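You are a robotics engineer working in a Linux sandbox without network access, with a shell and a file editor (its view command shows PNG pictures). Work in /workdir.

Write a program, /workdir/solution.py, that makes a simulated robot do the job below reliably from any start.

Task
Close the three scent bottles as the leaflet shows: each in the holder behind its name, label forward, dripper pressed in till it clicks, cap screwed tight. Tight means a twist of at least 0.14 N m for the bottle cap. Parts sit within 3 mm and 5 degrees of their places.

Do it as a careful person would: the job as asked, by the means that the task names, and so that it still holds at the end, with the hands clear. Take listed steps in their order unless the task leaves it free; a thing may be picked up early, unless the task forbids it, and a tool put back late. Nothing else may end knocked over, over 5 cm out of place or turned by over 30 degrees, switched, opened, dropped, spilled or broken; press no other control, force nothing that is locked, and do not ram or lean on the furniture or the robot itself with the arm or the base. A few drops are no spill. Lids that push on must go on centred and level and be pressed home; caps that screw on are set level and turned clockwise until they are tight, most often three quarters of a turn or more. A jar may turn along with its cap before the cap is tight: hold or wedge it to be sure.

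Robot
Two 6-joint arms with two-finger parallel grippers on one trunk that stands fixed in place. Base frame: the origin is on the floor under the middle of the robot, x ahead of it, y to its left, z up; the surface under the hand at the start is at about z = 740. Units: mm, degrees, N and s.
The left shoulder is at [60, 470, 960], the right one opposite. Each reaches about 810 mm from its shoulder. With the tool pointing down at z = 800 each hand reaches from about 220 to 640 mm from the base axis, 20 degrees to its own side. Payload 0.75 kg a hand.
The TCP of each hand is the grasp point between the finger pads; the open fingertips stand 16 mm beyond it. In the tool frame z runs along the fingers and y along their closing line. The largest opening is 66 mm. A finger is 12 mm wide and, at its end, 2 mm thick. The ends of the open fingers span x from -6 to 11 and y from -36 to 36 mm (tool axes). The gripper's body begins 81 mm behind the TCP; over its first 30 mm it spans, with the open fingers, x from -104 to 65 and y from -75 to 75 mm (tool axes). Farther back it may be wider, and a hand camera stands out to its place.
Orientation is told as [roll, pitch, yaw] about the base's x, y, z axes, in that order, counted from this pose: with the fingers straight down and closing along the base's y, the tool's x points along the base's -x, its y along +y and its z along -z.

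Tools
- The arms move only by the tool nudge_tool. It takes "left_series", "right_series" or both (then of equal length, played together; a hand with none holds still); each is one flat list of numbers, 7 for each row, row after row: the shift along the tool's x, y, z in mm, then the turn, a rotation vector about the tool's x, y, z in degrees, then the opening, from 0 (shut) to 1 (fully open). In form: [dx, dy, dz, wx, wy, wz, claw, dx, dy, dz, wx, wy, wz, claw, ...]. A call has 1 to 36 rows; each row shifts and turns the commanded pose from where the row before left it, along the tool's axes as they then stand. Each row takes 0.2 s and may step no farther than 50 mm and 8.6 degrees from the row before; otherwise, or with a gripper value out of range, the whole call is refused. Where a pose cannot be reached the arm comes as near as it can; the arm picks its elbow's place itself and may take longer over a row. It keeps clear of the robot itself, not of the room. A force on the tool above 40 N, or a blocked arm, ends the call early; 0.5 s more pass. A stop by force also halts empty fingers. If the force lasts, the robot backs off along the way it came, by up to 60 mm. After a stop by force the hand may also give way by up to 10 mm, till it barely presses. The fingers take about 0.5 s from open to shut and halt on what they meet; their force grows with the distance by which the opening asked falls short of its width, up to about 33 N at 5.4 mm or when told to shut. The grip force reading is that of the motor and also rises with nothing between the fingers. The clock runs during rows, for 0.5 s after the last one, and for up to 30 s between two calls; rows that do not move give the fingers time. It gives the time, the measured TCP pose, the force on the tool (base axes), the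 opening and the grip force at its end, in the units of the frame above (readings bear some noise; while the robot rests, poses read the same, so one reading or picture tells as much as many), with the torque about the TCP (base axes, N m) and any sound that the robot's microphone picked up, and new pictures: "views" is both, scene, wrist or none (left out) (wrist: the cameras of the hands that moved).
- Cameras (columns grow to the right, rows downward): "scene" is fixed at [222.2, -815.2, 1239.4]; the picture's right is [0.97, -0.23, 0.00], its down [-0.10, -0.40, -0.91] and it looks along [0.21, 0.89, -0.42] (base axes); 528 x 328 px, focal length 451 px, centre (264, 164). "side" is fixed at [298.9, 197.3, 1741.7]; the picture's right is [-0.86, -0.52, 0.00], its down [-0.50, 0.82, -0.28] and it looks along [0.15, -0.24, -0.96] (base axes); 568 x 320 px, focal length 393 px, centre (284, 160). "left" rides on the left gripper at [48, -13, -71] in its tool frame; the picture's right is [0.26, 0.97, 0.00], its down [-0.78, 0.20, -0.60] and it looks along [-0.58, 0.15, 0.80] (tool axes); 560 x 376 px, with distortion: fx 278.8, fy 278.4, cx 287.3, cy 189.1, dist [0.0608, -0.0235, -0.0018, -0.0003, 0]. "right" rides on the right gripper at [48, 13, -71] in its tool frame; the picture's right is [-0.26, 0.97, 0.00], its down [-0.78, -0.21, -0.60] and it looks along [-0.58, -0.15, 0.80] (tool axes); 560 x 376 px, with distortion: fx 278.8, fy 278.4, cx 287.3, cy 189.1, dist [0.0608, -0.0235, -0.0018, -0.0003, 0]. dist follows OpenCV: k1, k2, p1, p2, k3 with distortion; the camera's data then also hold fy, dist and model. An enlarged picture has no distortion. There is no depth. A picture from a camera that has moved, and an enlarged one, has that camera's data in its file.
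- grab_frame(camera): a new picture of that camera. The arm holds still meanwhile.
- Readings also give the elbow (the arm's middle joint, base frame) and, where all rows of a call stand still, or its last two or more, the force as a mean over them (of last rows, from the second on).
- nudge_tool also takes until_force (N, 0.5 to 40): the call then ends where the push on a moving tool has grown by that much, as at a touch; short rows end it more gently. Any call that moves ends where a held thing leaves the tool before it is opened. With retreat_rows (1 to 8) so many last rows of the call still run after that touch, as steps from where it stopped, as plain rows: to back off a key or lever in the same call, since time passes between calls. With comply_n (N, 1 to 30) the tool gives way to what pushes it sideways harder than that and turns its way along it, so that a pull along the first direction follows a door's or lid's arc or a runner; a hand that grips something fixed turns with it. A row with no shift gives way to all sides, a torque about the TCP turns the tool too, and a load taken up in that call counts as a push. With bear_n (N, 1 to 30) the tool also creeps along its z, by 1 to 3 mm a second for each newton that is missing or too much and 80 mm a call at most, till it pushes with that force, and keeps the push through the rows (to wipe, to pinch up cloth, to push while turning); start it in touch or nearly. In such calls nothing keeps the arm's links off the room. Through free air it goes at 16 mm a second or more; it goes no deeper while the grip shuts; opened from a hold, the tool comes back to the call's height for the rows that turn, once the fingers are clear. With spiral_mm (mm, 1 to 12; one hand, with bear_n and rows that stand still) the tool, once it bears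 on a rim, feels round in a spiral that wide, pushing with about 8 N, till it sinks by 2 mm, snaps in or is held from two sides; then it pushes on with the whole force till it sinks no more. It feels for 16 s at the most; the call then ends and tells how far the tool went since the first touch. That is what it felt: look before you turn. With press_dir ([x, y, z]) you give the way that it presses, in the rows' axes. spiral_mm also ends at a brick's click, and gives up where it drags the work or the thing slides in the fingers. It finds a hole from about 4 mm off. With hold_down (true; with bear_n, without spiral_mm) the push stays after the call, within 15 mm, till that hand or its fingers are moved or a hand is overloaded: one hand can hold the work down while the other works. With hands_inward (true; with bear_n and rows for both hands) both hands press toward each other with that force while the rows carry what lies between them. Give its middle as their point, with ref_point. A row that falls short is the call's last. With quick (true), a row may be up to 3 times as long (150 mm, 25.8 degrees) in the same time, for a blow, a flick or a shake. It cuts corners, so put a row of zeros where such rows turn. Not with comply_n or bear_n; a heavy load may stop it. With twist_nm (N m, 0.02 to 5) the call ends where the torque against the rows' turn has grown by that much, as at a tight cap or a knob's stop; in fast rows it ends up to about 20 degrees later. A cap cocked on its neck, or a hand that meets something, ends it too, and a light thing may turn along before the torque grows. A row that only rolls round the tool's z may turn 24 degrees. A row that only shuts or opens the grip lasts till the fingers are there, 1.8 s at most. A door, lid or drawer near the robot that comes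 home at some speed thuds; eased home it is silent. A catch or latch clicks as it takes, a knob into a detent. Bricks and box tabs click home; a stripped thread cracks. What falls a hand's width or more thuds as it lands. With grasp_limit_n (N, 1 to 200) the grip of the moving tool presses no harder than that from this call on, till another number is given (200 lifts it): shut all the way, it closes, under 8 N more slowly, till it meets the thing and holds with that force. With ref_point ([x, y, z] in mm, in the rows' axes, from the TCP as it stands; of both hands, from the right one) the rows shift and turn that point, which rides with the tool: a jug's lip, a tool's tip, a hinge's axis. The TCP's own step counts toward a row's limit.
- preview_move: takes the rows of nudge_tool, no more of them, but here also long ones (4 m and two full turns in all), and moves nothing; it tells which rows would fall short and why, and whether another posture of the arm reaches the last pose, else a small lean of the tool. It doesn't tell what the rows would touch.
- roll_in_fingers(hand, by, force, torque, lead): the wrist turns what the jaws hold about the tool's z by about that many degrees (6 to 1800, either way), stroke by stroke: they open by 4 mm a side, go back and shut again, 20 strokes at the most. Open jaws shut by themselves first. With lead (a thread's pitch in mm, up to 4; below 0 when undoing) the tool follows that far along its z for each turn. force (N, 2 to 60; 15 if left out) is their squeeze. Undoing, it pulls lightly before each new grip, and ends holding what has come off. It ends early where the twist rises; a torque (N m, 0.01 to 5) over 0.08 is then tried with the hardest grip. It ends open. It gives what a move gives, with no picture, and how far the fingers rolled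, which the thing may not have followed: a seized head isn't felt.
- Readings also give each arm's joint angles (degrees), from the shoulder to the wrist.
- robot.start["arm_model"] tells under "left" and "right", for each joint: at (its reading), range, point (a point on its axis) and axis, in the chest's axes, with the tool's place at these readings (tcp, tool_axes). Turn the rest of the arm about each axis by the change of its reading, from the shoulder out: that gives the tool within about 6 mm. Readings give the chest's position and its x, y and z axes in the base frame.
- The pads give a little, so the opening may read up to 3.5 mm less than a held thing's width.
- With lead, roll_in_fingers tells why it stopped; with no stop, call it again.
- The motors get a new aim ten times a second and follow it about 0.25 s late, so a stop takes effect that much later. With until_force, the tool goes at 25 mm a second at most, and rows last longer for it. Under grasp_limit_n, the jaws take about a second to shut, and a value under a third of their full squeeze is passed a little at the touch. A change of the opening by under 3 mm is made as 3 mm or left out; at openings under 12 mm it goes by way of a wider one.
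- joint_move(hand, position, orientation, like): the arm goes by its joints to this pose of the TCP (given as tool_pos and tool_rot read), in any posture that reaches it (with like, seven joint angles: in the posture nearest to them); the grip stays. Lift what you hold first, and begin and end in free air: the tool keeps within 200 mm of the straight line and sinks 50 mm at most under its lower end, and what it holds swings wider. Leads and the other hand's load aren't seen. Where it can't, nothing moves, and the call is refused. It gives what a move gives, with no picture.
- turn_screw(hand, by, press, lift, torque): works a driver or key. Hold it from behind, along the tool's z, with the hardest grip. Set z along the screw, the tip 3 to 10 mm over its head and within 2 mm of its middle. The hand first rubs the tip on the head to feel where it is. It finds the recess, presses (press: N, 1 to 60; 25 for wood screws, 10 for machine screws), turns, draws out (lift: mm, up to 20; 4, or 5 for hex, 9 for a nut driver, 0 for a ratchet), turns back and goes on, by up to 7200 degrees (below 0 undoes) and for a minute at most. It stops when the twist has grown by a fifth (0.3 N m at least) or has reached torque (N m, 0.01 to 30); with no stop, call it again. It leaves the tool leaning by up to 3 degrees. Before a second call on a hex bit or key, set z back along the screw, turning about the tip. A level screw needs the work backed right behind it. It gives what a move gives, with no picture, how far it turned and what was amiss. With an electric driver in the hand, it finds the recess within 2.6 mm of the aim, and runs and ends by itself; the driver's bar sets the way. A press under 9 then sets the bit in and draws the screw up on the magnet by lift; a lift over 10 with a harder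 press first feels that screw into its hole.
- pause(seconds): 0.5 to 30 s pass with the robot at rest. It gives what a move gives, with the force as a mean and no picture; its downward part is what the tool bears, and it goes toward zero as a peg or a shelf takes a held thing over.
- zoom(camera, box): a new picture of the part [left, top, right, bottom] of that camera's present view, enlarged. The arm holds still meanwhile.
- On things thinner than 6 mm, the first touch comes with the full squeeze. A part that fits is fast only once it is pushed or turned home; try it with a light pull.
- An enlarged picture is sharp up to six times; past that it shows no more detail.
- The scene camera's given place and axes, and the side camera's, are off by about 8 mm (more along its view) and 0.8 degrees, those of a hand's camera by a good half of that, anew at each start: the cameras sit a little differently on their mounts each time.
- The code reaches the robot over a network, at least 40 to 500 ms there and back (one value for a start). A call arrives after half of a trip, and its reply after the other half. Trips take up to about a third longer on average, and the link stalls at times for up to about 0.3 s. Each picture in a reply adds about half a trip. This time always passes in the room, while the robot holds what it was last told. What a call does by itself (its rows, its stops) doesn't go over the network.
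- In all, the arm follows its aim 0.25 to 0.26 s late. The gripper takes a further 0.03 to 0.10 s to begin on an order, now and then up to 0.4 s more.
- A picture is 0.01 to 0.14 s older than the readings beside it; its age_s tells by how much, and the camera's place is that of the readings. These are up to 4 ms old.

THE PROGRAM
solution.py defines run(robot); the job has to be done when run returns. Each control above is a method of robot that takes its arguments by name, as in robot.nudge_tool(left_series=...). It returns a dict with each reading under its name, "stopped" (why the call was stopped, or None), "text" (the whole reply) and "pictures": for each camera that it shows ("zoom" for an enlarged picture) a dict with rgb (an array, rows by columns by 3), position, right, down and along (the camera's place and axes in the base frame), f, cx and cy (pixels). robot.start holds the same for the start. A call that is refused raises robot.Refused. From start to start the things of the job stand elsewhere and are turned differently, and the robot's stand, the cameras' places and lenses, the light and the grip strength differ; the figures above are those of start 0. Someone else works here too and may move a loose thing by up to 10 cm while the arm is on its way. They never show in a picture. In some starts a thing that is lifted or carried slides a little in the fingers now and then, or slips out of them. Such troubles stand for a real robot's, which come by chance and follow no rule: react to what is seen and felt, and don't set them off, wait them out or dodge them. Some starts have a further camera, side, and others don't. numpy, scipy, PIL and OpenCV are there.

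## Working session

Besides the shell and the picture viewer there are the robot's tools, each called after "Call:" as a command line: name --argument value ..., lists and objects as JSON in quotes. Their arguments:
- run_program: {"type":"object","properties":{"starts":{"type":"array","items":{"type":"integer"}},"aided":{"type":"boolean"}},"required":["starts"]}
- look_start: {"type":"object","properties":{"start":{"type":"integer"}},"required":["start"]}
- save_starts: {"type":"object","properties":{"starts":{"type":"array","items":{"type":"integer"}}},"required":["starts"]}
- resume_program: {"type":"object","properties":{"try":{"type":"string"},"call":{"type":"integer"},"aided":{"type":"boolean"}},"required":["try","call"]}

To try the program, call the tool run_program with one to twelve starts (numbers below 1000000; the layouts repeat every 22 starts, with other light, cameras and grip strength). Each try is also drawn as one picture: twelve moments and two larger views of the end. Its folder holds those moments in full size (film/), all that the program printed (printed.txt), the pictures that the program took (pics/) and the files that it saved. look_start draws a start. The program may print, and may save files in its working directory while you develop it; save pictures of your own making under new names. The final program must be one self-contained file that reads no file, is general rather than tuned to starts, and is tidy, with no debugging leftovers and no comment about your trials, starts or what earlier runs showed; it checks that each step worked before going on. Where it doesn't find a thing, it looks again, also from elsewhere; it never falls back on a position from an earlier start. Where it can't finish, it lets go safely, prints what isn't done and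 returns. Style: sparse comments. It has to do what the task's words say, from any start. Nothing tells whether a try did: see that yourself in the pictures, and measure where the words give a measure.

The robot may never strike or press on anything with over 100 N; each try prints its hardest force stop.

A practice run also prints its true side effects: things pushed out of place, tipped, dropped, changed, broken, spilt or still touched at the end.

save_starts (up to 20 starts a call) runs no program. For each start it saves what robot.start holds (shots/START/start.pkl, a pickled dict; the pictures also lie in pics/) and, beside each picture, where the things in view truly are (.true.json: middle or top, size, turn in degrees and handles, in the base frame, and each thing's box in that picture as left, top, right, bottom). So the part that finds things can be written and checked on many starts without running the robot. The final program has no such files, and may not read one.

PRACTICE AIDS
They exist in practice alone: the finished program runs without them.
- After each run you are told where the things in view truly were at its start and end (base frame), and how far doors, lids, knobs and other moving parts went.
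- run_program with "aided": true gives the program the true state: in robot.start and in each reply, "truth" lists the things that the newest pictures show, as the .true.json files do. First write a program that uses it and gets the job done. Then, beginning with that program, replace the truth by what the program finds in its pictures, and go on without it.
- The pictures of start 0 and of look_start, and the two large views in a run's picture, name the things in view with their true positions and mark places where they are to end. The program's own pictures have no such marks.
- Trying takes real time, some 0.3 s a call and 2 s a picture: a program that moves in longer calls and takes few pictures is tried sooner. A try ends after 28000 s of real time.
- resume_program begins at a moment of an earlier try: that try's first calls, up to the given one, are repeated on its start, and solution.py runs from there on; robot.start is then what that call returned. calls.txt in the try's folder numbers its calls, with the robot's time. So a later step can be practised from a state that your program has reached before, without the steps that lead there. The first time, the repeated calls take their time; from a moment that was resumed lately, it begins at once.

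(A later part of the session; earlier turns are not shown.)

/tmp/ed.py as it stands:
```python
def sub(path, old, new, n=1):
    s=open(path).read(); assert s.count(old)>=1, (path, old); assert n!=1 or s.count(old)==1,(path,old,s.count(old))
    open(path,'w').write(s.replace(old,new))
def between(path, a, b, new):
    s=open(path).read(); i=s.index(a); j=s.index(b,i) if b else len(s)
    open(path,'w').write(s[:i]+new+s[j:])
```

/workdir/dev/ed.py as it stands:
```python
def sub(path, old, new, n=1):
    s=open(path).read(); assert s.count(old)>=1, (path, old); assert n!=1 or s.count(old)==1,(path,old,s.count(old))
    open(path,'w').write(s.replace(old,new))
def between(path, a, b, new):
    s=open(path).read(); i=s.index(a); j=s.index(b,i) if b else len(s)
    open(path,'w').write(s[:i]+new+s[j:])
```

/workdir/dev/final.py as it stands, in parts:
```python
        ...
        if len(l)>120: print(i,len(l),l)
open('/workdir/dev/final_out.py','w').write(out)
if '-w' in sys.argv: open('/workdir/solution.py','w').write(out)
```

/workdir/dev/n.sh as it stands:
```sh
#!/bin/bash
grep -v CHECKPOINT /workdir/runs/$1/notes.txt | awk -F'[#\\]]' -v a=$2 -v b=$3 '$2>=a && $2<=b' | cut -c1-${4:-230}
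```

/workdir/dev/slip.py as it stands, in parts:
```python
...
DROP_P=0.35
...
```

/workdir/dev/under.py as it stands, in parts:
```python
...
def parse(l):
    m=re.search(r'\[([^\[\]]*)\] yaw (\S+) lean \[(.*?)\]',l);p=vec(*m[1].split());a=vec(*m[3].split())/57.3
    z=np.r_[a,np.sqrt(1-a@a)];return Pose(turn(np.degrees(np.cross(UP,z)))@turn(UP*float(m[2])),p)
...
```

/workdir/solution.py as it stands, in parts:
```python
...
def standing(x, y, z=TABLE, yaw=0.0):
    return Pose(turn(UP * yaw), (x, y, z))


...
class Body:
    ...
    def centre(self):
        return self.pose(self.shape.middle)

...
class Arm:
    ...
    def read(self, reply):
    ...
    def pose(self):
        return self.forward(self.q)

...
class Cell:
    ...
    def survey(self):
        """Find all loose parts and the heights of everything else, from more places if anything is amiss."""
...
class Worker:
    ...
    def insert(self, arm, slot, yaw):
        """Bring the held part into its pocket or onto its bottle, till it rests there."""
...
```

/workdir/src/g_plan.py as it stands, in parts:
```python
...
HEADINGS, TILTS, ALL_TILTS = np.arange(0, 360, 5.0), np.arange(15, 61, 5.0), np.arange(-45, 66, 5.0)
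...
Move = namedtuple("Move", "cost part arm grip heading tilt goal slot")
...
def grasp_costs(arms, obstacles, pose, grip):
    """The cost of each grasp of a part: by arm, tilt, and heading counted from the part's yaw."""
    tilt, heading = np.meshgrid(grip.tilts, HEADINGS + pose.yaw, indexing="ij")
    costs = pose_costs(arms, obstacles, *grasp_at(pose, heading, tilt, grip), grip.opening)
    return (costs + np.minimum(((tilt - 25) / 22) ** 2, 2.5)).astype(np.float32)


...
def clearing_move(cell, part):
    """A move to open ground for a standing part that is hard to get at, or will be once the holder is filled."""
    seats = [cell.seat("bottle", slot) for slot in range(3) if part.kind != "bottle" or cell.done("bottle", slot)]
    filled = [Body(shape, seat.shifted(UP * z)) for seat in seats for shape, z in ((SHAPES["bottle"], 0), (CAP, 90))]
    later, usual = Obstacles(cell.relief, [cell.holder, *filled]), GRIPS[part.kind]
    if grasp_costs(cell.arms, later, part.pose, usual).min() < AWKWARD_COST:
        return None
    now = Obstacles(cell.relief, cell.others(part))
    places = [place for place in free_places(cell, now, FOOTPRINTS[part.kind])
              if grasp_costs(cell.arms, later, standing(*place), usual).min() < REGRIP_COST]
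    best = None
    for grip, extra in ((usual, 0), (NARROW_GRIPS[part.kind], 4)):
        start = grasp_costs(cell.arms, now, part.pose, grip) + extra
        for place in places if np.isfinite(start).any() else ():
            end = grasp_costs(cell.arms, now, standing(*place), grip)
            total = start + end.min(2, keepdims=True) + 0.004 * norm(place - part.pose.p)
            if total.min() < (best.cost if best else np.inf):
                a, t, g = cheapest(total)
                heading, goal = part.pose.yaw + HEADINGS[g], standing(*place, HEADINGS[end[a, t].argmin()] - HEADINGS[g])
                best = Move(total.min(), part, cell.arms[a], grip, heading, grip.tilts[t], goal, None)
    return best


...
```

```bash
cd /workdir && dev/n.sh 031_start42 335 490 420; echo; dev/n.sh 031_start41 395 450 420; grep calibration runs/031_start4[12]/notes.txt | cut -c1-250
```

```text
[517s #335] look bottle [416.43  18.92 738.19] yaw -50.15 lean [0. 0.] moved [0.17 0.19 0.48] 0.93 135
[521s #338] settled 3 [0.4  0.13 0.24] [ 0.42 -0.1   0.08]
[522s #340] look bottle [416.31  18.67 737.87] yaw -50.12 lean [0. 0.] moved [-0.11 -0.24 -0.31] 0.93 133
[525s #343] grip bottle [417.27  19.1  738.02] yaw -50.15 lean [-0.39  0.15] slid [ 0.94 -0.11  0.05] 0.92 102 20.3 30.4
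[529s #346] grip bottle [418.17  17.21 755.85] yaw -50.49 lean [-0.49  0.66] slid [ 0.09 -0.33 -0.06] 0.93 102 20.3 30.1
[529s #346] way [[418.  17. 786.]
[537s #350] grip bottle [541.54 -82.12 785.88] yaw -0.77 lean [-0.13 -0.52] slid [ 0.35  0.25 -0.08] 0.9 101 20.3 30.4
[543s #355] lower 0.8,-2.1,37.4/-1 0.1,-0.7,34.7/-0 -1.7,-2.1,35.2/3 -0.3,-0.6,32.7/2 -1.2,0.1,30.7/3 -0.7,1.0,26.9/3
[544s #357] grip bottle [543.37 -84.69 774.77] yaw -0.98 lean [-0.49 -0.46] slid [ 0.45  0.52 -0.17] 0.91 103 20.3 30.4
[580s #390] lower -1.0,0.5,26.3/0 2.8,1.7,20.4/1 0.2,0.3,19.0/-1 -0.0,0.1,18.6/-0 -0.1,-0.0,18.6/0 -0.2,-0.1,18.6/3 -0.3,-0.7,18.7/4 -0.8,-1.5,18.8/5 -1.4,-2.1,19.2/3 -1.4,-2.2,18.7/4 -0.7,-1.0,19.3/1 -0.6,-0.6,19.1/4 -0.3,0.3,19.0/2 -0.1,0.2,18.8/2 0.4,1.4,18.9/-0 0.2,1.2,18.7/1 0.2,0.8,18.9/3 -0.5,-0.1,19.0/4 -0.6,-0.3,19.0/4 -1.0,-0.9,19.1/5 -1.5,-2.6,18.7/6 -1.6,-2.8,18.8/2 -0.4,-0.8,19.0/-0 -0.3,-0.7,19.0/3 -0.5
[580s #390] inserted bottle 18.05 False
[583s #393] grip bottle [541.69 -83.91 776.04] yaw 0.81 lean [0.23 0.44] slid [-0.26 -0.77  0.05] 0.83 103 20.3 29.7
[609s #416] lower 0.7,-0.3,27.5/-7 -1.9,-2.1,30.3/-2 -0.9,-0.4,25.2/-2 -0.5,0.1,23.2/-3 0.3,0.7,22.8/-4 0.5,0.6,23.0/-4 1.4,-1.3,23.8/-4 0.2,-0.8,23.7/-1 0.1,-0.7,23.6/-0 -0.5,0.5,23.4/-0 -0.6,-0.2,22.5/0 -0.4,-0.7,22.1/1 1.5,-0.1,21.5/-2 0.2,0.2,21.4/-2 -0.2,0.0,21.5/1 -0.4,-0.1,21.3/0 1.5,0.3,21.0/0 -0.1,-0.3,20.8/2 -0.5,-0.2,20.0/2 -2.2,-0.8,20.1/2 -1.0,-0.9,18.3/3 -1.3,-1.4,18.2/6 -1.3,-1.6,18.1/3 -1.4,-1.8,18.2/
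[609s #416] inserted bottle 18.16 False
[612s #419] grip bottle [541.34 -83.11 776.36] yaw 1.40 lean [0.5  0.15] slid [-1.03 -1.68  0.3 ] 0.91 102 20.3 30.5
[638s #443] lower 0.6,-2.3,27.9/-6 -2.3,-1.3,29.5/-3 -0.7,0.1,25.2/-3 -0.4,0.1,24.5/-4 0.3,0.3,23.1/-3 -0.0,-0.3,23.1/-2 0.3,-1.0,22.3/-1 0.0,-0.3,21.9/-1 0.1,-0.3,21.9/-1 -0.4,-0.3,22.0/-2 0.1,0.1,20.4/-0 0.8,0.4,20.2/-1 0.5,0.5,20.2/-0 -0.3,0.2,20.4/1 -1.0,-0.4,20.4/2 -2.0,-0.8,20.7/2 -1.4,-0.7,20.2/-1 -1.0,-1.0,20.2/1 -0.4,-1.3,17.7/2 -0.3,-0.6,17.5/2 -0.6,-0.4,17.6/6 -0.5,-0.4,17.6/6 -0.4,-0.5,17.5/6 -0.6,-0.5,17
[638s #443] inserted bottle 17.44 False
[642s #446] grip bottle [541.68 -81.91 773.89] yaw -0.36 lean [-0.06 -0.86] slid [ 0.69  1.08 -0.16] 0.88 102 20.3 29.6
[670s #472] lower 1.1,-1.2,25.4/-3 -0.2,0.6,25.5/-3 -0.5,0.6,25.7/-1 -1.2,-0.6,26.1/0 -0.9,-1.2,25.6/-1 0.3,-1.2,24.0/2 -0.5,0.4,23.5/1 -0.5,0.6,23.2/1 -0.4,0.5,23.0/1 0.3,-0.6,23.0/1 -0.3,-0.7,22.9/2 -0.4,-0.6,22.6/3 -1.1,-0.8,21.5/2 0.1,-0.2,20.8/-2 -0.3,-0.1,20.8/2 -0.3,-0.1,19.6/2 0.9,0.1,19.2/1 0.8,0.1,18.3/0 0.1,0.8,17.7/2 -0.5,0.4,17.7/6 -0.8,-0.4,12.5/2 -0.7,-0.2,9.7/3 -0.9,-0.4,7.9/3 -0.7,0.1,5.0/2 -0.5,0.1,
[670s #472] inserted bottle -0.73 False
[675s #476] look bottle [541.49 -84.52 748.22] yaw 0.07 lean [0. 0.] moved [-0.88 -0.29  0.45] 0.87 130
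[675s #476] seated [-0.88 -0.29 -0.28] yaw 0.37 lean [0. 0.]
[675s #476] MOVE dripper [ 345.73 -144.16  738.89] yaw 0.00 lean [0. 0.] 0.09 right -10.0 25.0 [541.49 -84.52 832.5 ] yaw 55.00 lean [0. 0.] 1
[690s #482] look dripper [ 345.32 -143.8   738.03] yaw 0.00 lean [0. 0.] moved [-0.42  0.36 -0.87] 0.99 87
[694s #485] look dripper [ 345.34 -143.33  738.09] yaw 0.00 lean [0. 0.] moved [0.02 0.47 0.07] 0.92 74
[696s #487] settled 2 [ 0.05 -0.17 -0.41] [-0.43  0.14  0.09]
[699s #490] grip dripper [ 345.28 -143.73  738.06] yaw -0.00 lean [-1.03  0.31] slid [-0.02 -0.09 -0.05] 0.97 49 19.1 30.3

[553s #397] grip bottle [ 535.33 -101.78  788.11] yaw -0.26 lean [-0.15 -0.7 ] slid [-0.24 -0.05  0.17] 0.9 140 20.0 31.3
[559s #403] lower 0.0,-0.7,39.6/-1 -0.0,-0.7,38.6/1 0.1,-0.1,34.2/-1 -0.7,-0.4,32.7/1 -0.5,-2.8,31.5/0 -0.3,-1.8,27.7/1 0.6,0.9,23.9/1
[560s #405] grip bottle [ 534.65 -103.6   772.23] yaw 0.00 lean [-0.03 -0.25] slid [-0.04  0.02  0.05] 0.89 140 20.0 31.0
[577s #422] lower 0.7,1.1,23.7/-1 1.0,-0.3,23.8/1 1.2,-0.3,23.6/-1 0.9,1.7,23.5/-2 0.0,-0.5,25.5/-2 -1.2,0.3,25.0/-1 -0.9,-0.4,24.4/-0 -0.3,-1.2,24.3/-3 -1.3,-0.1,24.9/-2 -0.8,-0.7,24.7/-1 -0.8,-0.7,24.0/-1 0.0,0.6,21.3/-2 1.1,1.2,18.2/-2 1.2,1.2,17.6/-3 -0.5,-0.8,19.7/-1 -0.9,-0.6,19.8/0 -1.3,-1.5,19.9/4 -1.5,-1.6,19.8/10
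[577s #422] inserted bottle 19.82 False
[580s #425] grip bottle [ 537.22 -102.28  777.95] yaw -0.20 lean [-0.41  0.16] slid [ 0.09 -0.17  0.  ] 0.9 141 20.0 30.6
runs/031_start41/notes.txt:[108s #84] calibration [0.6 0.4 0.8 0.5 0.3 0.5 0.9 0.5 0.5 0.5 0.3 0.9 0.6 0.7 0.4 1. ] [535.71 -30.5  740.  ] -0.3
runs/031_start42/notes.txt:[112s #84] calibration [0.5 0.5 0.5 0.4 0.4 0.4 0.5 0.2 0.5 0.7 0.4 0.5 0.5 0.6 0.5 0.5] [542.37 -84.24 740.  ] -0.29
```

```bash
cd /workdir && python3 - <<'E'
import sys; sys.path.insert(0,'/workdir/dev')
from ed import *
G='/workdir/src/g_plan.py'
sub(G,'''                heading, goal = part.pose.yaw + HEADINGS[g], standing(*place, HEADINGS[end[a, t].argmin()] - HEADINGS[g])
                best = Move(total.min(), part, cell.arms[a], grip, heading, grip.tilts[t], goal, None)
''','''                goal = standing(*place, HEADINGS[end[a, t].argmin()] - HEADINGS[g])
                best = Move(total.min(), part, cell.arms[a], grip, part.pose.yaw + HEADINGS[g], grip.tilts[t], goal, None)
''')
sub(G,'''        start = grasp_costs(cell.arms, now, part.pose, grip) + extra
''','''        start = grasp_costs(cell.arms, now, standing(*part.pose.p), grip) + extra
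''')
sub(G,'''                goal = standing(*place, HEADINGS[end[a, t].argmin()] - HEADINGS[g])
                best = Move(total.min(), part, cell.arms[a], grip, part.pose.yaw + HEADINGS[g], grip.tilts[t], goal, None)
''','''                goal = standing(*place, part.pose.yaw + HEADINGS[end[a, t].argmin()] - HEADINGS[g])
                best = Move(total.min(), part, cell.arms[a], grip, HEADINGS[g], grip.tilts[t], goal, None)
''')
E
python3 dev/final.py -l | tail -3
cat > dev/bonly.py <<'E'
DROPS={'bottle':2,'dripper':0,'cap':0};DROP_P=0.6;FAULTS[0]=0
_work=Worker.work
def work_b(self,kind):
    if kind=='bottle': _work(self,kind)
    elif kind=='dripper':
        if self.cell.relief is None: self.cell.survey()
        for p in self.cell.parts:
            if not p.home and not p.upright: print('left lying',p.kind,p.centre.round(),p.pose.lean)
        print('parts',len(self.cell.parts),'bottles home',sum(p.home for p in self.cell.parts))
Worker.work=work_b
report=lambda cell:None
E
python3 dev/build.py dbg.py slip.py bonly.py full.py && python3 -c "import ast;ast.parse(open('solution.py').read())"; cp -r src bak/v030/
```

```text
unused name COSTS 1363
undefined set()
1985 lines; 0 over 120
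```

Call:
run_program --starts '[56,57,58,59,60,61,62,63,64,65,44,45]' --aided true

```text
start 56: the program ran to its end; ended at 1080 s after 702 calls; force stops 0; side effects: none; picture: runs/032_start56/film.png
truly, at the start (base frame, mm): spearmint scent bottle middle [421.0, 64.0, 788.0], turned -174.0 degrees; eucalyptus scent bottle middle [597.0, 208.0, 788.0], turned 153.0 degrees; rosemary scent bottle middle [406.0, 182.0, 788.0], turned 78.0 degrees; dripper middle [455.0, -75.0, 752.0], turned 80.0 degrees; bottle cap middle [599.0, -139.0, 755.0], turned 68.0 degrees; dripper middle [341.0, -97.0, 752.0], turned 160.0 degrees; bottle cap middle [535.0, -197.0, 755.0], turned -107.0 degrees; dripper middle [423.0, -222.0, 752.0], turned -28.0 degrees; bottle cap middle [645.0, -210.0, 755.0], turned 100.0 degrees; foot cup middle [448.0, -410.0, 752.0], turned -86.0 degrees; square tube middle [618.0, -330.0, 790.0], turned -87.0 degrees; notched rail middle [423.0, 355.0, 750.0], turned -90.0 degrees; pattern screen middle [543.0, -395.0, 750.0], turned -96.0 degrees
truly, at the end (base frame, mm): spearmint scent bottle middle [551.0, 28.0, 790.0], turned 32.0 degrees; eucalyptus scent bottle middle [538.0, -30.0, 796.0], turned -92.0 degrees; rosemary scent bottle middle [525.0, -93.0, 818.0], turned -89.0 degrees; dripper middle [455.0, -75.0, 752.0], turned 80.0 degrees; bottle cap middle [622.0, -134.0, 755.0], turned 93.0 degrees; dripper middle [341.0, -97.0, 752.0], turned 160.0 degrees; bottle cap middle [535.0, -197.0, 755.0], turned -107.0 degrees; dripper middle [423.0, -222.0, 752.0], turned -28.0 degrees; bottle cap middle [645.0, -210.0, 755.0], turned 100.0 degrees; foot cup middle [448.0, -410.0, 752.0], turned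 -86.0 degrees; notched rail middle [423.0, 355.0, 750.0], turned -90.0 degrees; light slat middle [448.0, 478.0, 749.0], turned 0.0 degrees; light slat middle [448.0, 526.0, 749.0], turned 0.0 degrees; notched rail middle [475.0, 355.0, 750.0], turned -90.0 degrees; pattern screen middle [543.0, -395.0, 750.0], turned -96.0 degrees; guide lid middle [448.0, -640.0, 748.0], turned -95.0 degrees
Looking again: the left arm was stopped: the held thing left the tool (practice)
Looking again: the right arm was stopped: the held thing left the tool (practice)
Looking again: no bottle was found within reach
Looking again: no bottle was found within reach
Looking again: no bottle was found within reach
Looking again: no bottle was found within reach
Looking again: no bottle was found within reach
Looking again: no bottle was found within reach
parts 7 bottles home 1
end [1080.2, 702]

start 57: the program ran to its end; ended at 409 s after 343 calls; force stops 0; side effects: none; picture: runs/032_start57/film.png
truly, at the start (base frame, mm): spearmint scent bottle middle [522.0, 78.0, 788.0], turned -87.0 degrees; eucalyptus scent bottle middle [589.0, 100.0, 788.0], turned 42.0 degrees; rosemary scent bottle middle [395.0, 8.0, 788.0], turned -92.0 degrees; dripper middle [418.0, -102.0, 752.0], turned -151.0 degrees; bottle cap middle [381.0, -222.0, 755.0], turned -78.0 degrees; dripper middle [446.0, -181.0, 752.0], turned -146.0 degrees; bottle cap middle [523.0, -325.0, 755.0], turned 97.0 degrees; dripper middle [345.0, -275.0, 752.0], turned 116.0 degrees; bottle cap middle [622.0, -287.0, 755.0], turned 76.0 degrees; square tube middle [618.0, -430.0, 790.0], turned -87.0 degrees; foot cup middle [448.0, -510.0, 752.0], turned -86.0 degrees; pattern screen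 middle [543.0, -495.0, 750.0], turned -96.0 degrees; notched rail middle [423.0, 255.0, 750.0], turned -90.0 degrees; notched rail middle [475.0, 255.0, 750.0], turned -90.0 degrees; light slat middle [448.0, 378.0, 749.0], turned 0.0 degrees; scent bottle leaflet middle [785.0, -4.0, 873.0], turned -88.0 degrees
truly, at the end (base frame, mm): spearmint scent bottle middle [538.0, -58.0, 796.0], turned -89.0 degrees; eucalyptus scent bottle middle [538.0, -130.0, 796.0], turned -90.0 degrees; rosemary scent bottle middle [538.0, -202.0, 796.0], turned -92.0 degrees; dripper middle [418.0, -102.0, 752.0], turned -151.0 degrees; bottle cap middle [381.0, -222.0, 755.0], turned -78.0 degrees; dripper middle [446.0, -181.0, 752.0], turned -146.0 degrees; bottle cap middle [523.0, -325.0, 755.0], turned 97.0 degrees; dripper middle [345.0, -275.0, 752.0], turned 116.0 degrees; bottle cap middle [622.0, -287.0, 755.0], turned 76.0 degrees; light slat middle [448.0, 426.0, 749.0], turned 0.0 degrees; light slat middle [448.0, 378.0, 749.0], turned 0.0 degrees; dark slat middle [448.0, 474.0, 749.0], turned 0.0 degrees; foot cup middle [448.0, -510.0, 752.0], turned -86.0 degrees; notched rail middle [423.0, 255.0, 750.0], turned -90.0 degrees; notched rail middle [475.0, 255.0, 750.0], turned -90.0 degrees; pattern screen middle [543.0, -495.0, 750.0], turned -96.0 degrees
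parts 9 bottles home 3
end [408.9, 343]

start 58: the program ran to its end; ended at 1977 s after 1316 calls; force stops 0; side effects: none; picture: runs/032_start58/film.png
truly, at the start (base frame, mm): spearmint scent bottle middle [510.0, 149.0, 788.0], turned 166.0 degrees; eucalyptus scent bottle middle [581.0, 189.0, 788.0], turned -124.0 degrees; rosemary scent bottle middle [424.0, 82.0, 788.0], turned -97.0 degrees; dripper middle [429.0, -25.0, 752.0], turned 62.0 degrees; bottle cap middle [402.0, -235.0, 755.0], turned 86.0 degrees; dripper middle [384.0, -108.0, 752.0], turned -141.0 degrees; bottle cap middle [529.0, -247.0, 755.0], turned -113.0 degrees; dripper middle [342.0, -70.0, 752.0], turned 89.0 degrees; bottle cap middle [610.0, -157.0, 755.0], turned 78.0 degrees; foot cup middle [448.0, -410.0, 752.0], turned -86.0 degrees; square tube middle [618.0, -330.0, 790.0], turned -87.0 degrees; pattern screen middle [543.0, -395.0, 750.0], turned -96.0 degrees; notched rail middle [423.0, 355.0, 750.0], turned -90.0 degrees; notched rail middle [475.0, 355.0, 750.0], turned -90.0 degrees
truly, at the end (base frame, mm): spearmint scent bottle middle [538.0, 42.0, 796.0], turned -89.0 degrees; eucalyptus scent bottle middle [639.0, 41.0, 760.0], turned 90.0 degrees; rosemary scent bottle middle [538.0, -102.0, 796.0], turned -91.0 degrees; dripper middle [429.0, -25.0, 752.0], turned 62.0 degrees; bottle cap middle [402.0, -235.0, 755.0], turned 86.0 degrees; dripper middle [384.0, -108.0, 752.0], turned -141.0 degrees; bottle cap middle [529.0, -247.0, 755.0], turned -113.0 degrees; dripper middle [342.0, -70.0, 752.0], turned 89.0 degrees; bottle cap middle [610.0, -157.0, 755.0], turned 78.0 degrees; notched rail middle [423.0, 355.0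, 750.0], turned -90.0 degrees; foot cup middle [448.0, -410.0, 752.0], turned -86.0 degrees; light slat middle [448.0, 478.0, 749.0], turned 0.0 degrees; notched rail middle [475.0, 355.0, 750.0], turned -90.0 degrees; light slat middle [448.0, 526.0, 749.0], turned 0.0 degrees; dark slat middle [448.0, 574.0, 749.0], turned 0.0 degrees; pattern screen middle [543.0, -395.0, 750.0], turned -96.0 degrees
Looking again: the left arm was stopped: the held thing left the tool (practice)
Looking again: a bottle would not go in
Looking again: no bottle was found within reach
Looking again: no bottle was found within reach
Looking again: no bottle was found within reach
Looking again: no bottle was found within reach
Looking again: no bottle was found within reach
Looking again: no bottle was found within reach
left lying bottle [643.  41. 760.] 89.99999999999999
parts 9 bottles home 2
end [1976.9, 1316]

start 59: the program ran to its end; ended at 1017 s after 562 calls; force stops 0; side effects: none; picture: runs/032_start59/film.png
truly, at the start (base frame, mm): spearmint scent bottle middle [433.0, 101.0, 788.0], turned 170.0 degrees; eucalyptus scent bottle middle [612.0, 298.0, 788.0], turned -83.0 degrees; rosemary scent bottle middle [347.0, 150.0, 788.0], turned -22.0 degrees; dripper middle [408.0, 45.0, 752.0], turned 114.0 degrees; bottle cap middle [380.0, -7.0, 755.0], turned 84.0 degrees; dripper middle [347.0, 48.0, 752.0], turned 116.0 degrees; bottle cap middle [476.0, -100.0, 755.0], turned 101.0 degrees; dripper middle [522.0, -151.0, 752.0], turned 61.0 degrees; bottle cap middle [584.0, -100.0, 755.0], turned 24.0 degrees; foot cup middle [448.0, -310.0, 752.0], turned -86.0 degrees; notched rail middle [423.0, 455.0, 750.0], turned -90.0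 degrees; notched rail middle [475.0, 455.0, 750.0], turned -90.0 degrees; pattern screen middle [543.0, -295.0, 750.0], turned -96.0 degrees; square tube middle [618.0, -230.0, 790.0], turned -87.0 degrees; scent bottle leaflet middle [777.0, 134.0, 873.0], turned -88.0 degrees
truly, at the end (base frame, mm): spearmint scent bottle middle [538.0, 142.0, 796.0], turned -91.0 degrees; eucalyptus scent bottle middle [538.0, 70.0, 796.0], turned -91.0 degrees; rosemary scent bottle middle [538.0, -2.0, 796.0], turned -90.0 degrees; dripper middle [408.0, 45.0, 752.0], turned 114.0 degrees; bottle cap middle [380.0, -7.0, 755.0], turned 84.0 degrees; dripper middle [347.0, 48.0, 752.0], turned 116.0 degrees; bottle cap middle [476.0, -100.0, 755.0], turned 101.0 degrees; dripper middle [522.0, -151.0, 752.0], turned 61.0 degrees; bottle cap middle [584.0, -100.0, 755.0], turned 24.0 degrees; notched rail middle [423.0, 455.0, 750.0], turned -90.0 degrees; notched rail middle [475.0, 455.0, 750.0], turned -90.0 degrees; guide lid middle [448.0, -540.0, 748.0], turned -95.0 degrees; foot cup middle [448.0, -310.0, 752.0], turned -86.0 degrees; light slat middle [448.0, 578.0, 749.0], turned 0.0 degrees; light slat middle [448.0, 626.0, 749.0], turned 0.0 degrees; pattern screen middle [543.0, -295.0, 750.0], turned -96.0 degrees
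Looking again: the left arm was stopped: the held thing left the tool (practice)
Looking again: the left arm was stopped: the held thing left the tool (practice)
parts 9 bottles home 3
end [1016.6, 562]

start 60: the program ran to its end; ended at 1364 s after 821 calls; force stops 0; side effects: none; picture: runs/032_start60/film.png
truly, at the start (base frame, mm): spearmint scent bottle middle [564.0, 140.0, 788.0], turned -85.0 degrees; eucalyptus scent bottle middle [647.0, 159.0, 788.0], turned -87.0 degrees; rosemary scent bottle middle [427.0, 132.0, 788.0], turned -152.0 degrees; dripper middle [384.0, -13.0, 752.0], turned 106.0 degrees; bottle cap middle [438.0, -239.0, 755.0], turned 68.0 degrees; dripper middle [435.0, -106.0, 752.0], turned 67.0 degrees; bottle cap middle [519.0, -246.0, 755.0], turned 96.0 degrees; dripper middle [368.0, -175.0, 752.0], turned 114.0 degrees; bottle cap middle [608.0, -126.0, 755.0], turned 67.0 degrees
truly, at the end (base frame, mm): spearmint scent bottle middle [538.0, 42.0, 796.0], turned -90.0 degrees; eucalyptus scent bottle middle [638.0, 73.0, 760.0], turned 82.0 degrees; rosemary scent bottle middle [538.0, -102.0, 796.0], turned -90.0 degrees; dripper middle [384.0, -13.0, 752.0], turned 106.0 degrees; bottle cap middle [438.0, -239.0, 755.0], turned 68.0 degrees; dripper middle [435.0, -106.0, 752.0], turned 67.0 degrees; bottle cap middle [519.0, -246.0, 755.0], turned 96.0 degrees; dripper middle [368.0, -175.0, 752.0], turned 114.0 degrees; bottle cap middle [621.0, -203.0, 755.0], turned 52.0 degrees; foot cup middle [448.0, -410.0, 752.0], turned -86.0 degrees; notched rail middle [423.0, 355.0, 750.0], turned -90.0 degrees; light slat middle [448.0, 478.0, 749.0], turned 0.0 degrees; light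 slat middle [448.0, 526.0, 749.0], turned 0.0 degrees; notched rail middle [475.0, 355.0, 750.0], turned -90.0 degrees; dark slat middle [448.0, 574.0, 749.0], turned 0.0 degrees; pattern screen middle [543.0, -395.0, 750.0], turned -96.0 degrees
Looking again: the left arm was stopped: the held thing left the tool (practice)
Looking again: no bottle was found within reach
Looking again: no bottle was found within reach
Looking again: no bottle was found within reach
Looking again: no bottle was found within reach
Looking again: no bottle was found within reach
Looking again: no bottle was found within reach
Looking again: no bottle was found within reach
left lying bottle [648.  62. 760.] 89.99999999999999
parts 9 bottles home 2
end [1364.0, 821]

start 61: the program ran to its end; ended at 1567 s after 782 calls; force stops 0; side effects: none; picture: runs/032_start61/film.png
truly, at the start (base frame, mm): spearmint scent bottle middle [410.0, 50.0, 788.0], turned -128.0 degrees; eucalyptus scent bottle middle [591.0, 123.0, 788.0], turned -157.0 degrees; rosemary scent bottle middle [338.0, 111.0, 788.0], turned -48.0 degrees; dripper middle [392.0, -42.0, 752.0], turned 64.0 degrees; bottle cap middle [436.0, -249.0, 755.0], turned 129.0 degrees; dripper middle [387.0, -132.0, 752.0], turned -160.0 degrees; bottle cap middle [535.0, -223.0, 755.0], turned 76.0 degrees; dripper middle [404.0, -86.0, 752.0], turned 65.0 degrees; bottle cap middle [635.0, -209.0, 755.0], turned 108.0 degrees; notched rail middle [423.0, 355.0, 750.0], turned -90.0 degrees; notched rail middle [475.0, 355.0, 750.0], turned -90.0 degrees; foot cup middle [448.0, -410.0, 752.0], turned -86.0 degrees; square tube middle [618.0, -330.0, 790.0], turned -87.0 degrees; pattern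 screen middle [543.0, -395.0, 750.0], turned -96.0 degrees; light slat middle [448.0, 478.0, 749.0], turned 0.0 degrees; scent bottle leaflet middle [789.0, -1.0, 873.0], turned -89.0 degrees
truly, at the end (base frame, mm): spearmint scent bottle middle [538.0, 42.0, 796.0], turned -89.0 degrees; eucalyptus scent bottle middle [665.0, -95.0, 760.0], turned 174.0 degrees; rosemary scent bottle middle [538.0, -102.0, 796.0], turned -91.0 degrees; dripper middle [392.0, -42.0, 752.0], turned 64.0 degrees; bottle cap middle [436.0, -249.0, 755.0], turned 129.0 degrees; dripper middle [387.0, -132.0, 752.0], turned -160.0 degrees; bottle cap middle [535.0, -223.0, 755.0], turned 76.0 degrees; dripper middle [404.0, -86.0, 752.0], turned 65.0 degrees; bottle cap middle [635.0, -209.0, 755.0], turned 108.0 degrees; foot cup middle [448.0, -410.0, 752.0], turned -86.0 degrees; notched rail middle [423.0, 355.0, 750.0], turned -90.0 degrees; light slat middle [448.0, 478.0, 749.0], turned 0.0 degrees; light slat middle [448.0, 526.0, 749.0], turned 0.0 degrees; notched rail middle [475.0, 355.0, 750.0], turned -90.0 degrees; dark slat middle [448.0, 574.0, 749.0], turned 0.0 degrees; pattern screen middle [543.0, -395.0, 750.0], turned -96.0 degrees
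Looking again: the right arm was stopped: the held thing left the tool (practice)
Looking again: the left arm was stopped: the held thing left the tool (practice)
Looking again: no bottle was found within reach
Looking again: no bottle was found within reach
Looking again: no bottle was found within reach
Looking again: no bottle was found within reach
Looking again: no bottle was found within reach
Looking again: no bottle was found within reach
left lying bottle [667. -97. 760.] 89.99999999999999
parts 9 bottles home 2
end [1567.0, 782]

start 62: the program ran to its end; ended at 1159 s after 669 calls; force stops 0; side effects: none; picture: runs/032_start62/film.png
truly, at the start (base frame, mm): spearmint scent bottle middle [534.0, 164.0, 788.0], turned 63.0 degrees; eucalyptus scent bottle middle [612.0, 89.0, 788.0], turned -79.0 degrees; rosemary scent bottle middle [387.0, 45.0, 788.0], turned -95.0 degrees; dripper middle [416.0, -61.0, 752.0], turned 104.0 degrees; bottle cap middle [378.0, -130.0, 755.0], turned 119.0 degrees; dripper middle [547.0, -194.0, 752.0], turned 109.0 degrees; bottle cap middle [654.0, -110.0, 755.0], turned 23.0 degrees; dripper middle [440.0, -138.0, 752.0], turned -145.0 degrees; bottle cap middle [565.0, -250.0, 755.0], turned 122.0 degrees; square tube middle [618.0, -330.0, 790.0], turned -87.0 degrees; foot cup middle [448.0, -410.0, 752.0], turned -86.0 degrees; pattern screen middle [543.0, -395.0, 750.0], turned -96.0 degrees; scent bottle leaflet middle [797.0, -62.0, 873.0], turned -87.0 degrees; notched rail middle [423.0, 355.0, 750.0], turned -90.0 degrees; guide lid middle [448.0, -640.0, 748.0], turned -95.0 degrees; notched rail middle [475.0, 355.0, 750.0], turned -90.0 degrees
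truly, at the end (base frame, mm): spearmint scent bottle middle [538.0, 42.0, 796.0], turned -90.0 degrees; eucalyptus scent bottle middle [538.0, -30.0, 796.0], turned -90.0 degrees; rosemary scent bottle middle [538.0, -102.0, 796.0], turned -89.0 degrees; dripper middle [416.0, -61.0, 752.0], turned 105.0 degrees; bottle cap middle [378.0, -130.0, 755.0], turned 119.0 degrees; dripper middle [547.0, -194.0, 752.0], turned 109.0 degrees; bottle cap middle [654.0, -110.0, 755.0], turned 23.0 degrees; dripper middle [440.0, -138.0, 752.0], turned -145.0 degrees; bottle cap middle [565.0, -250.0, 755.0], turned 122.0 degrees; notched rail middle [423.0, 355.0, 750.0], turned -90.0 degrees; light slat middle [448.0, 478.0, 749.0], turned 0.0 degrees; foot cup middle [448.0, -410.0, 752.0], turned -86.0 degrees; notched rail middle [475.0, 355.0, 750.0], turned -90.0 degrees; light slat middle [448.0, 526.0, 749.0], turned 0.0 degrees; dark slat middle [448.0, 574.0, 749.0], turned 0.0 degrees; pattern screen middle [543.0, -395.0, 750.0], turned -96.0 degrees
Looking again: the right arm was stopped: the held thing left the tool (practice)
Looking again: the right arm was stopped: the held thing left the tool (practice)
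Looking again: a bottle is not where it was
parts 9 bottles home 3
end [1158.4, 669]

start 63: the program ran to its end; ended at 997 s after 711 calls; force stops 0; side effects: none; picture: runs/032_start63/film.png
truly, at the start (base frame, mm): spearmint scent bottle middle [531.0, 174.0, 788.0], turned 126.0 degrees; eucalyptus scent bottle middle [633.0, 116.0, 788.0], turned -66.0 degrees; rosemary scent bottle middle [383.0, 88.0, 788.0], turned 140.0 degrees; dripper middle [397.0, -32.0, 752.0], turned 60.0 degrees; bottle cap middle [371.0, -198.0, 755.0], turned 55.0 degrees; dripper middle [491.0, -175.0, 752.0], turned 58.0 degrees; bottle cap middle [622.0, -91.0, 755.0], turned 121.0 degrees; dripper middle [431.0, -244.0, 752.0], turned 68.0 degrees; bottle cap middle [559.0, -219.0, 755.0], turned -112.0 degrees; foot cup middle [448.0, -410.0, 752.0], turned -86.0 degrees; square tube middle [618.0, -330.0, 790.0], turned -87.0 degrees; pattern screen middle [543.0, -395.0, 750.0], turned -96.0 degrees; notched rail middle [423.0, 355.0, 750.0], turned -90.0 degrees
truly, at the end (base frame, mm): spearmint scent bottle middle [538.0, 42.0, 796.0], turned -89.0 degrees; eucalyptus scent bottle middle [538.0, -30.0, 796.0], turned -91.0 degrees; rosemary scent bottle middle [538.0, -101.0, 796.0], turned -90.0 degrees; dripper middle [397.0, -32.0, 752.0], turned 60.0 degrees; bottle cap middle [371.0, -198.0, 755.0], turned 55.0 degrees; dripper middle [491.0, -175.0, 752.0], turned 58.0 degrees; bottle cap middle [627.0, -168.0, 755.0], turned 135.0 degrees; dripper middle [431.0, -244.0, 752.0], turned 68.0 degrees; bottle cap middle [559.0, -219.0, 755.0], turned -112.0 degrees; foot cup middle [448.0, -410.0, 752.0], turned -86.0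 degrees; notched rail middle [423.0, 355.0, 750.0], turned -90.0 degrees; light slat middle [448.0, 478.0, 749.0], turned 0.0 degrees; notched rail middle [475.0, 355.0, 750.0], turned -90.0 degrees; light slat middle [448.0, 526.0, 749.0], turned 0.0 degrees; dark slat middle [448.0, 574.0, 749.0], turned 0.0 degrees; pattern screen middle [543.0, -395.0, 750.0], turned -96.0 degrees
Looking again: the left arm was stopped: the held thing left the tool (practice)
Looking again: the left arm was stopped: the held thing left the tool (practice)
parts 9 bottles home 3
end [997.4, 711]

start 64: the program ran to its end; ended at 1480 s after 834 calls; force stops 0; side effects: none; picture: runs/032_start64/film.png
truly, at the start (base frame, mm): spearmint scent bottle middle [412.0, 20.0, 788.0], turned -109.0 degrees; eucalyptus scent bottle middle [524.0, 109.0, 788.0], turned 174.0 degrees; rosemary scent bottle middle [420.0, 121.0, 788.0], turned -56.0 degrees; dripper middle [393.0, -81.0, 752.0], turned 70.0 degrees; bottle cap middle [365.0, -258.0, 755.0], turned 69.0 degrees; dripper middle [415.0, -124.0, 752.0], turned -119.0 degrees; bottle cap middle [547.0, -287.0, 755.0], turned 6.0 degrees; dripper middle [341.0, -141.0, 752.0], turned -136.0 degrees; bottle cap middle [627.0, -182.0, 755.0], turned 119.0 degrees; notched rail middle [423.0, 305.0, 750.0], turned -90.0 degrees; notched rail middle [475.0, 305.0, 750.0], turned -90.0 degrees; foot cup middle [448.0, -460.0, 752.0], turned -86.0 degrees; square tube middle [618.0, -380.0, 790.0], turned -87.0 degrees; pattern screen middle [543.0, -445.0, 750.0], turned -96.0 degrees; light slat middle [448.0, 428.0, 749.0], turned 0.0 degrees
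truly, at the end (base frame, mm): spearmint scent bottle middle [538.0, -8.0, 796.0], turned -90.0 degrees; eucalyptus scent bottle middle [538.0, -79.0, 796.0], turned -90.0 degrees; rosemary scent bottle middle [526.0, -160.0, 790.0], turned 179.0 degrees; dripper middle [393.0, -81.0, 752.0], turned 70.0 degrees; bottle cap middle [365.0, -258.0, 755.0], turned 69.0 degrees; dripper middle [415.0, -124.0, 752.0], turned -119.0 degrees; bottle cap middle [547.0, -287.0, 755.0], turned 6.0 degrees; dripper middle [341.0, -141.0, 752.0], turned -136.0 degrees; bottle cap middle [627.0, -182.0, 755.0], turned 119.0 degrees; light slat middle [448.0, 428.0, 749.0], turned 0.0 degrees; foot cup middle [448.0, -460.0, 752.0], turned -86.0 degrees; light slat middle [448.0, 476.0, 749.0], turned 0.0 degrees; dark slat middle [448.0, 524.0, 749.0], turned 0.0 degrees; notched rail middle [423.0, 305.0, 750.0], turned -90.0 degrees; notched rail middle [475.0, 305.0, 750.0], turned -90.0 degrees; pattern screen middle [543.0, -445.0, 750.0], turned -96.0 degrees
Looking again: the right arm was stopped: the held thing left the tool (practice)
Looking again: the right arm was stopped: the held thing left the tool (practice)
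Looking again: no bottle was found within reach
Looking again: no bottle was found within reach
Looking again: no bottle was found within reach
Looking again: no bottle was found within reach
Looking again: no bottle was found within reach
Looking again: no bottle was found within reach
parts 8 bottles home 2
end [1480.3, 834]

start 65: the program ran to its end; ended at 1600 s after 747 calls; force stops 0; side effects: none; picture: runs/032_start65/film.png
truly, at the start (base frame, mm): spearmint scent bottle middle [430.0, 84.0, 788.0], turned -119.0 degrees; eucalyptus scent bottle middle [547.0, 226.0, 788.0], turned 5.0 degrees; rosemary scent bottle middle [483.0, 182.0, 788.0], turned -111.0 degrees; dripper middle [433.0, 12.0, 752.0], turned 86.0 degrees; bottle cap middle [505.0, -170.0, 755.0], turned 74.0 degrees; dripper middle [417.0, -40.0, 752.0], turned -146.0 degrees; bottle cap middle [564.0, -186.0, 755.0], turned 83.0 degrees; dripper middle [424.0, -131.0, 752.0], turned 14.0 degrees; bottle cap middle [613.0, -91.0, 755.0], turned 118.0 degrees; notched rail middle [423.0, 405.0, 750.0], turned -90.0 degrees; notched rail middle [475.0, 405.0, 750.0], turned -90.0 degrees; foot cup middle [448.0, -360.0, 752.0], turned -86.0 degrees
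truly, at the end (base frame, mm): spearmint scent bottle middle [538.0, 92.0, 796.0], turned -88.0 degrees; eucalyptus scent bottle middle [654.0, -69.0, 760.0], turned -158.0 degrees; rosemary scent bottle middle [538.0, -52.0, 796.0], turned -90.0 degrees; dripper middle [433.0, 12.0, 752.0], turned 86.0 degrees; bottle cap middle [505.0, -170.0, 755.0], turned 74.0 degrees; dripper middle [417.0, -40.0, 752.0], turned -146.0 degrees; bottle cap middle [564.0, -186.0, 755.0], turned 83.0 degrees; dripper middle [424.0, -131.0, 752.0], turned 14.0 degrees; bottle cap middle [640.0, -113.0, 755.0], turned 78.0 degrees; notched rail middle [423.0, 405.0, 750.0], turned -90.0 degrees; foot cup middle [448.0, -360.0, 752.0], turned -86.0 degrees; notched rail middle [475.0, 405.0, 750.0], turned -90.0 degrees; light slat middle [448.0, 528.0, 749.0], turned 0.0 degrees; light slat middle [448.0, 576.0, 749.0], turned 0.0 degrees; guide lid middle [448.0, -590.0, 748.0], turned -95.0 degrees; pattern screen middle [543.0, -345.0, 750.0], turned -96.0 degrees
Looking again: the left arm was stopped: the held thing left the tool (practice)
Looking again: no bottle was found within reach
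Looking again: no bottle was found within reach
Looking again: no bottle was found within reach
Looking again: no bottle was found within reach
Looking again: no bottle was found within reach
Looking again: no bottle was found within reach
Looking again: no bottle was found within reach
left lying bottle [655. -69. 760.] 89.99999999999999
parts 9 bottles home 2
end [1600.0, 747]

start 44: the program ran to its end; ended at 1060 s after 741 calls; force stops 0; side effects: none; picture: runs/032_start44/film.png
truly, at the start (base frame, mm): spearmint scent bottle middle [539.0, 193.0, 788.0], turned -77.0 degrees; eucalyptus scent bottle middle [631.0, 71.0, 788.0], turned -12.0 degrees; rosemary scent bottle middle [351.0, 125.0, 788.0], turned -63.0 degrees; dripper middle [405.0, -26.0, 752.0], turned -77.0 degrees; bottle cap middle [388.0, -213.0, 755.0], turned 76.0 degrees; dripper middle [344.0, -68.0, 752.0], turned 115.0 degrees; bottle cap middle [554.0, -212.0, 755.0], turned 72.0 degrees; dripper middle [489.0, -237.0, 752.0], turned 102.0 degrees; bottle cap middle [507.0, -283.0, 755.0], turned 104.0 degrees; foot cup middle [448.0, -410.0, 752.0], turned -86.0 degrees; square tube middle [618.0, -330.0, 790.0], turned -87.0 degrees; pattern screen middle [543.0, -395.0, 750.0], turned -96.0 degrees; notched rail middle [423.0, 355.0, 750.0], turned -90.0 degrees; notched rail middle [475.0, 355.0, 750.0], turned -90.0 degrees
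truly, at the end (base frame, mm): spearmint scent bottle middle [538.0, 42.0, 796.0], turned -90.0 degrees; eucalyptus scent bottle middle [538.0, -30.0, 796.0], turned -91.0 degrees; rosemary scent bottle middle [538.0, -102.0, 796.0], turned -91.0 degrees; dripper middle [405.0, -26.0, 752.0], turned -77.0 degrees; bottle cap middle [388.0, -213.0, 755.0], turned 76.0 degrees; dripper middle [344.0, -68.0, 752.0], turned 115.0 degrees; bottle cap middle [554.0, -212.0, 755.0], turned 72.0 degrees; dripper middle [489.0, -237.0, 752.0], turned 102.0 degrees; bottle cap middle [507.0, -283.0, 755.0], turned 104.0 degrees; foot cup middle [448.0, -410.0, 752.0], turned -86.0 degrees; notched rail middle [423.0, 355.0, 750.0], turned -90.0 degrees; light slat middle [448.0, 478.0, 749.0], turned 0.0 degrees; light slat middle [448.0, 526.0, 749.0], turned 0.0 degrees; notched rail middle [475.0, 355.0, 750.0], turned -90.0 degrees; dark slat middle [448.0, 574.0, 749.0], turned 0.0 degrees; pattern screen middle [543.0, -395.0, 750.0], turned -96.0 degrees
Looking again: the left arm was stopped: the held thing left the tool (practice)
Looking again: the left arm was stopped: the held thing left the tool (practice)
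parts 9 bottles home 3
end [1059.7, 741]

start 45: the program ran to its end; ended at 1987 s after 1002 calls; force stops 0; side effects: none; picture: runs/032_start45/film.png
truly, at the start (base frame, mm): spearmint scent bottle middle [544.0, 81.0, 788.0], turned -74.0 degrees; eucalyptus scent bottle middle [617.0, 36.0, 788.0], turned -96.0 degrees; rosemary scent bottle middle [396.0, -74.0, 788.0], turned -65.0 degrees; dripper middle [422.0, -140.0, 752.0], turned 75.0 degrees; bottle cap middle [382.0, -209.0, 755.0], turned 73.0 degrees; dripper middle [433.0, -219.0, 752.0], turned 75.0 degrees; bottle cap middle [476.0, -274.0, 755.0], turned -91.0 degrees; dripper middle [404.0, -329.0, 752.0], turned 77.0 degrees; bottle cap middle [553.0, -373.0, 755.0], turned 124.0 degrees; foot cup middle [448.0, -510.0, 752.0], turned -86.0 degrees; notched rail middle [423.0, 255.0, 750.0], turned -90.0 degrees; notched rail middle [475.0, 255.0, 750.0], turned -90.0 degrees; square tube middle [618.0, -430.0, 790.0], turned -87.0 degrees; pattern screen middle [543.0, -495.0, 750.0], turned -96.0 degrees; light slat middle [448.0, 378.0, 749.0], turned 0.0 degrees; light slat middle [448.0, 426.0, 749.0], turned 0.0 degrees
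truly, at the end (base frame, mm): spearmint scent bottle middle [538.0, -58.0, 796.0], turned -90.0 degrees; eucalyptus scent bottle middle [538.0, -129.0, 796.0], turned -90.0 degrees; rosemary scent bottle middle [636.0, -159.0, 760.0], turned -164.0 degrees; dripper middle [422.0, -140.0, 752.0], turned 75.0 degrees; bottle cap middle [382.0, -209.0, 755.0], turned 73.0 degrees; dripper middle [433.0, -219.0, 752.0], turned 75.0 degrees; bottle cap middle [476.0, -274.0, 755.0], turned -91.0 degrees; dripper middle [404.0, -329.0, 752.0], turned 77.0 degrees; bottle cap middle [553.0, -373.0, 755.0], turned 124.0 degrees; light slat middle [448.0, 426.0, 749.0], turned 0.0 degrees; light slat middle [448.0, 378.0, 749.0], turned 0.0 degrees; dark slat middle [448.0, 474.0, 749.0], turned 0.0 degrees; foot cup middle [448.0, -510.0, 752.0], turned -86.0 degrees; notched rail middle [423.0, 255.0, 750.0], turned -90.0 degrees; notched rail middle [475.0, 255.0, 750.0], turned -90.0 degrees; pattern screen middle [543.0, -495.0, 750.0], turned -96.0 degrees
Looking again: the right arm was stopped: the held thing left the tool (practice)
Looking again: the left arm was stopped: the held thing left the tool (practice)
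Looking again: no bottle was found within reach
Looking again: no bottle was found within reach
Looking again: no bottle was found within reach
Looking again: no bottle was found within reach
Looking again: no bottle was found within reach
Looking again: no bottle was found within reach
left lying bottle [ 640. -162.  759.] 89.99999999999999
parts 9 bottles home 2
end [1986.5, 1002]
```

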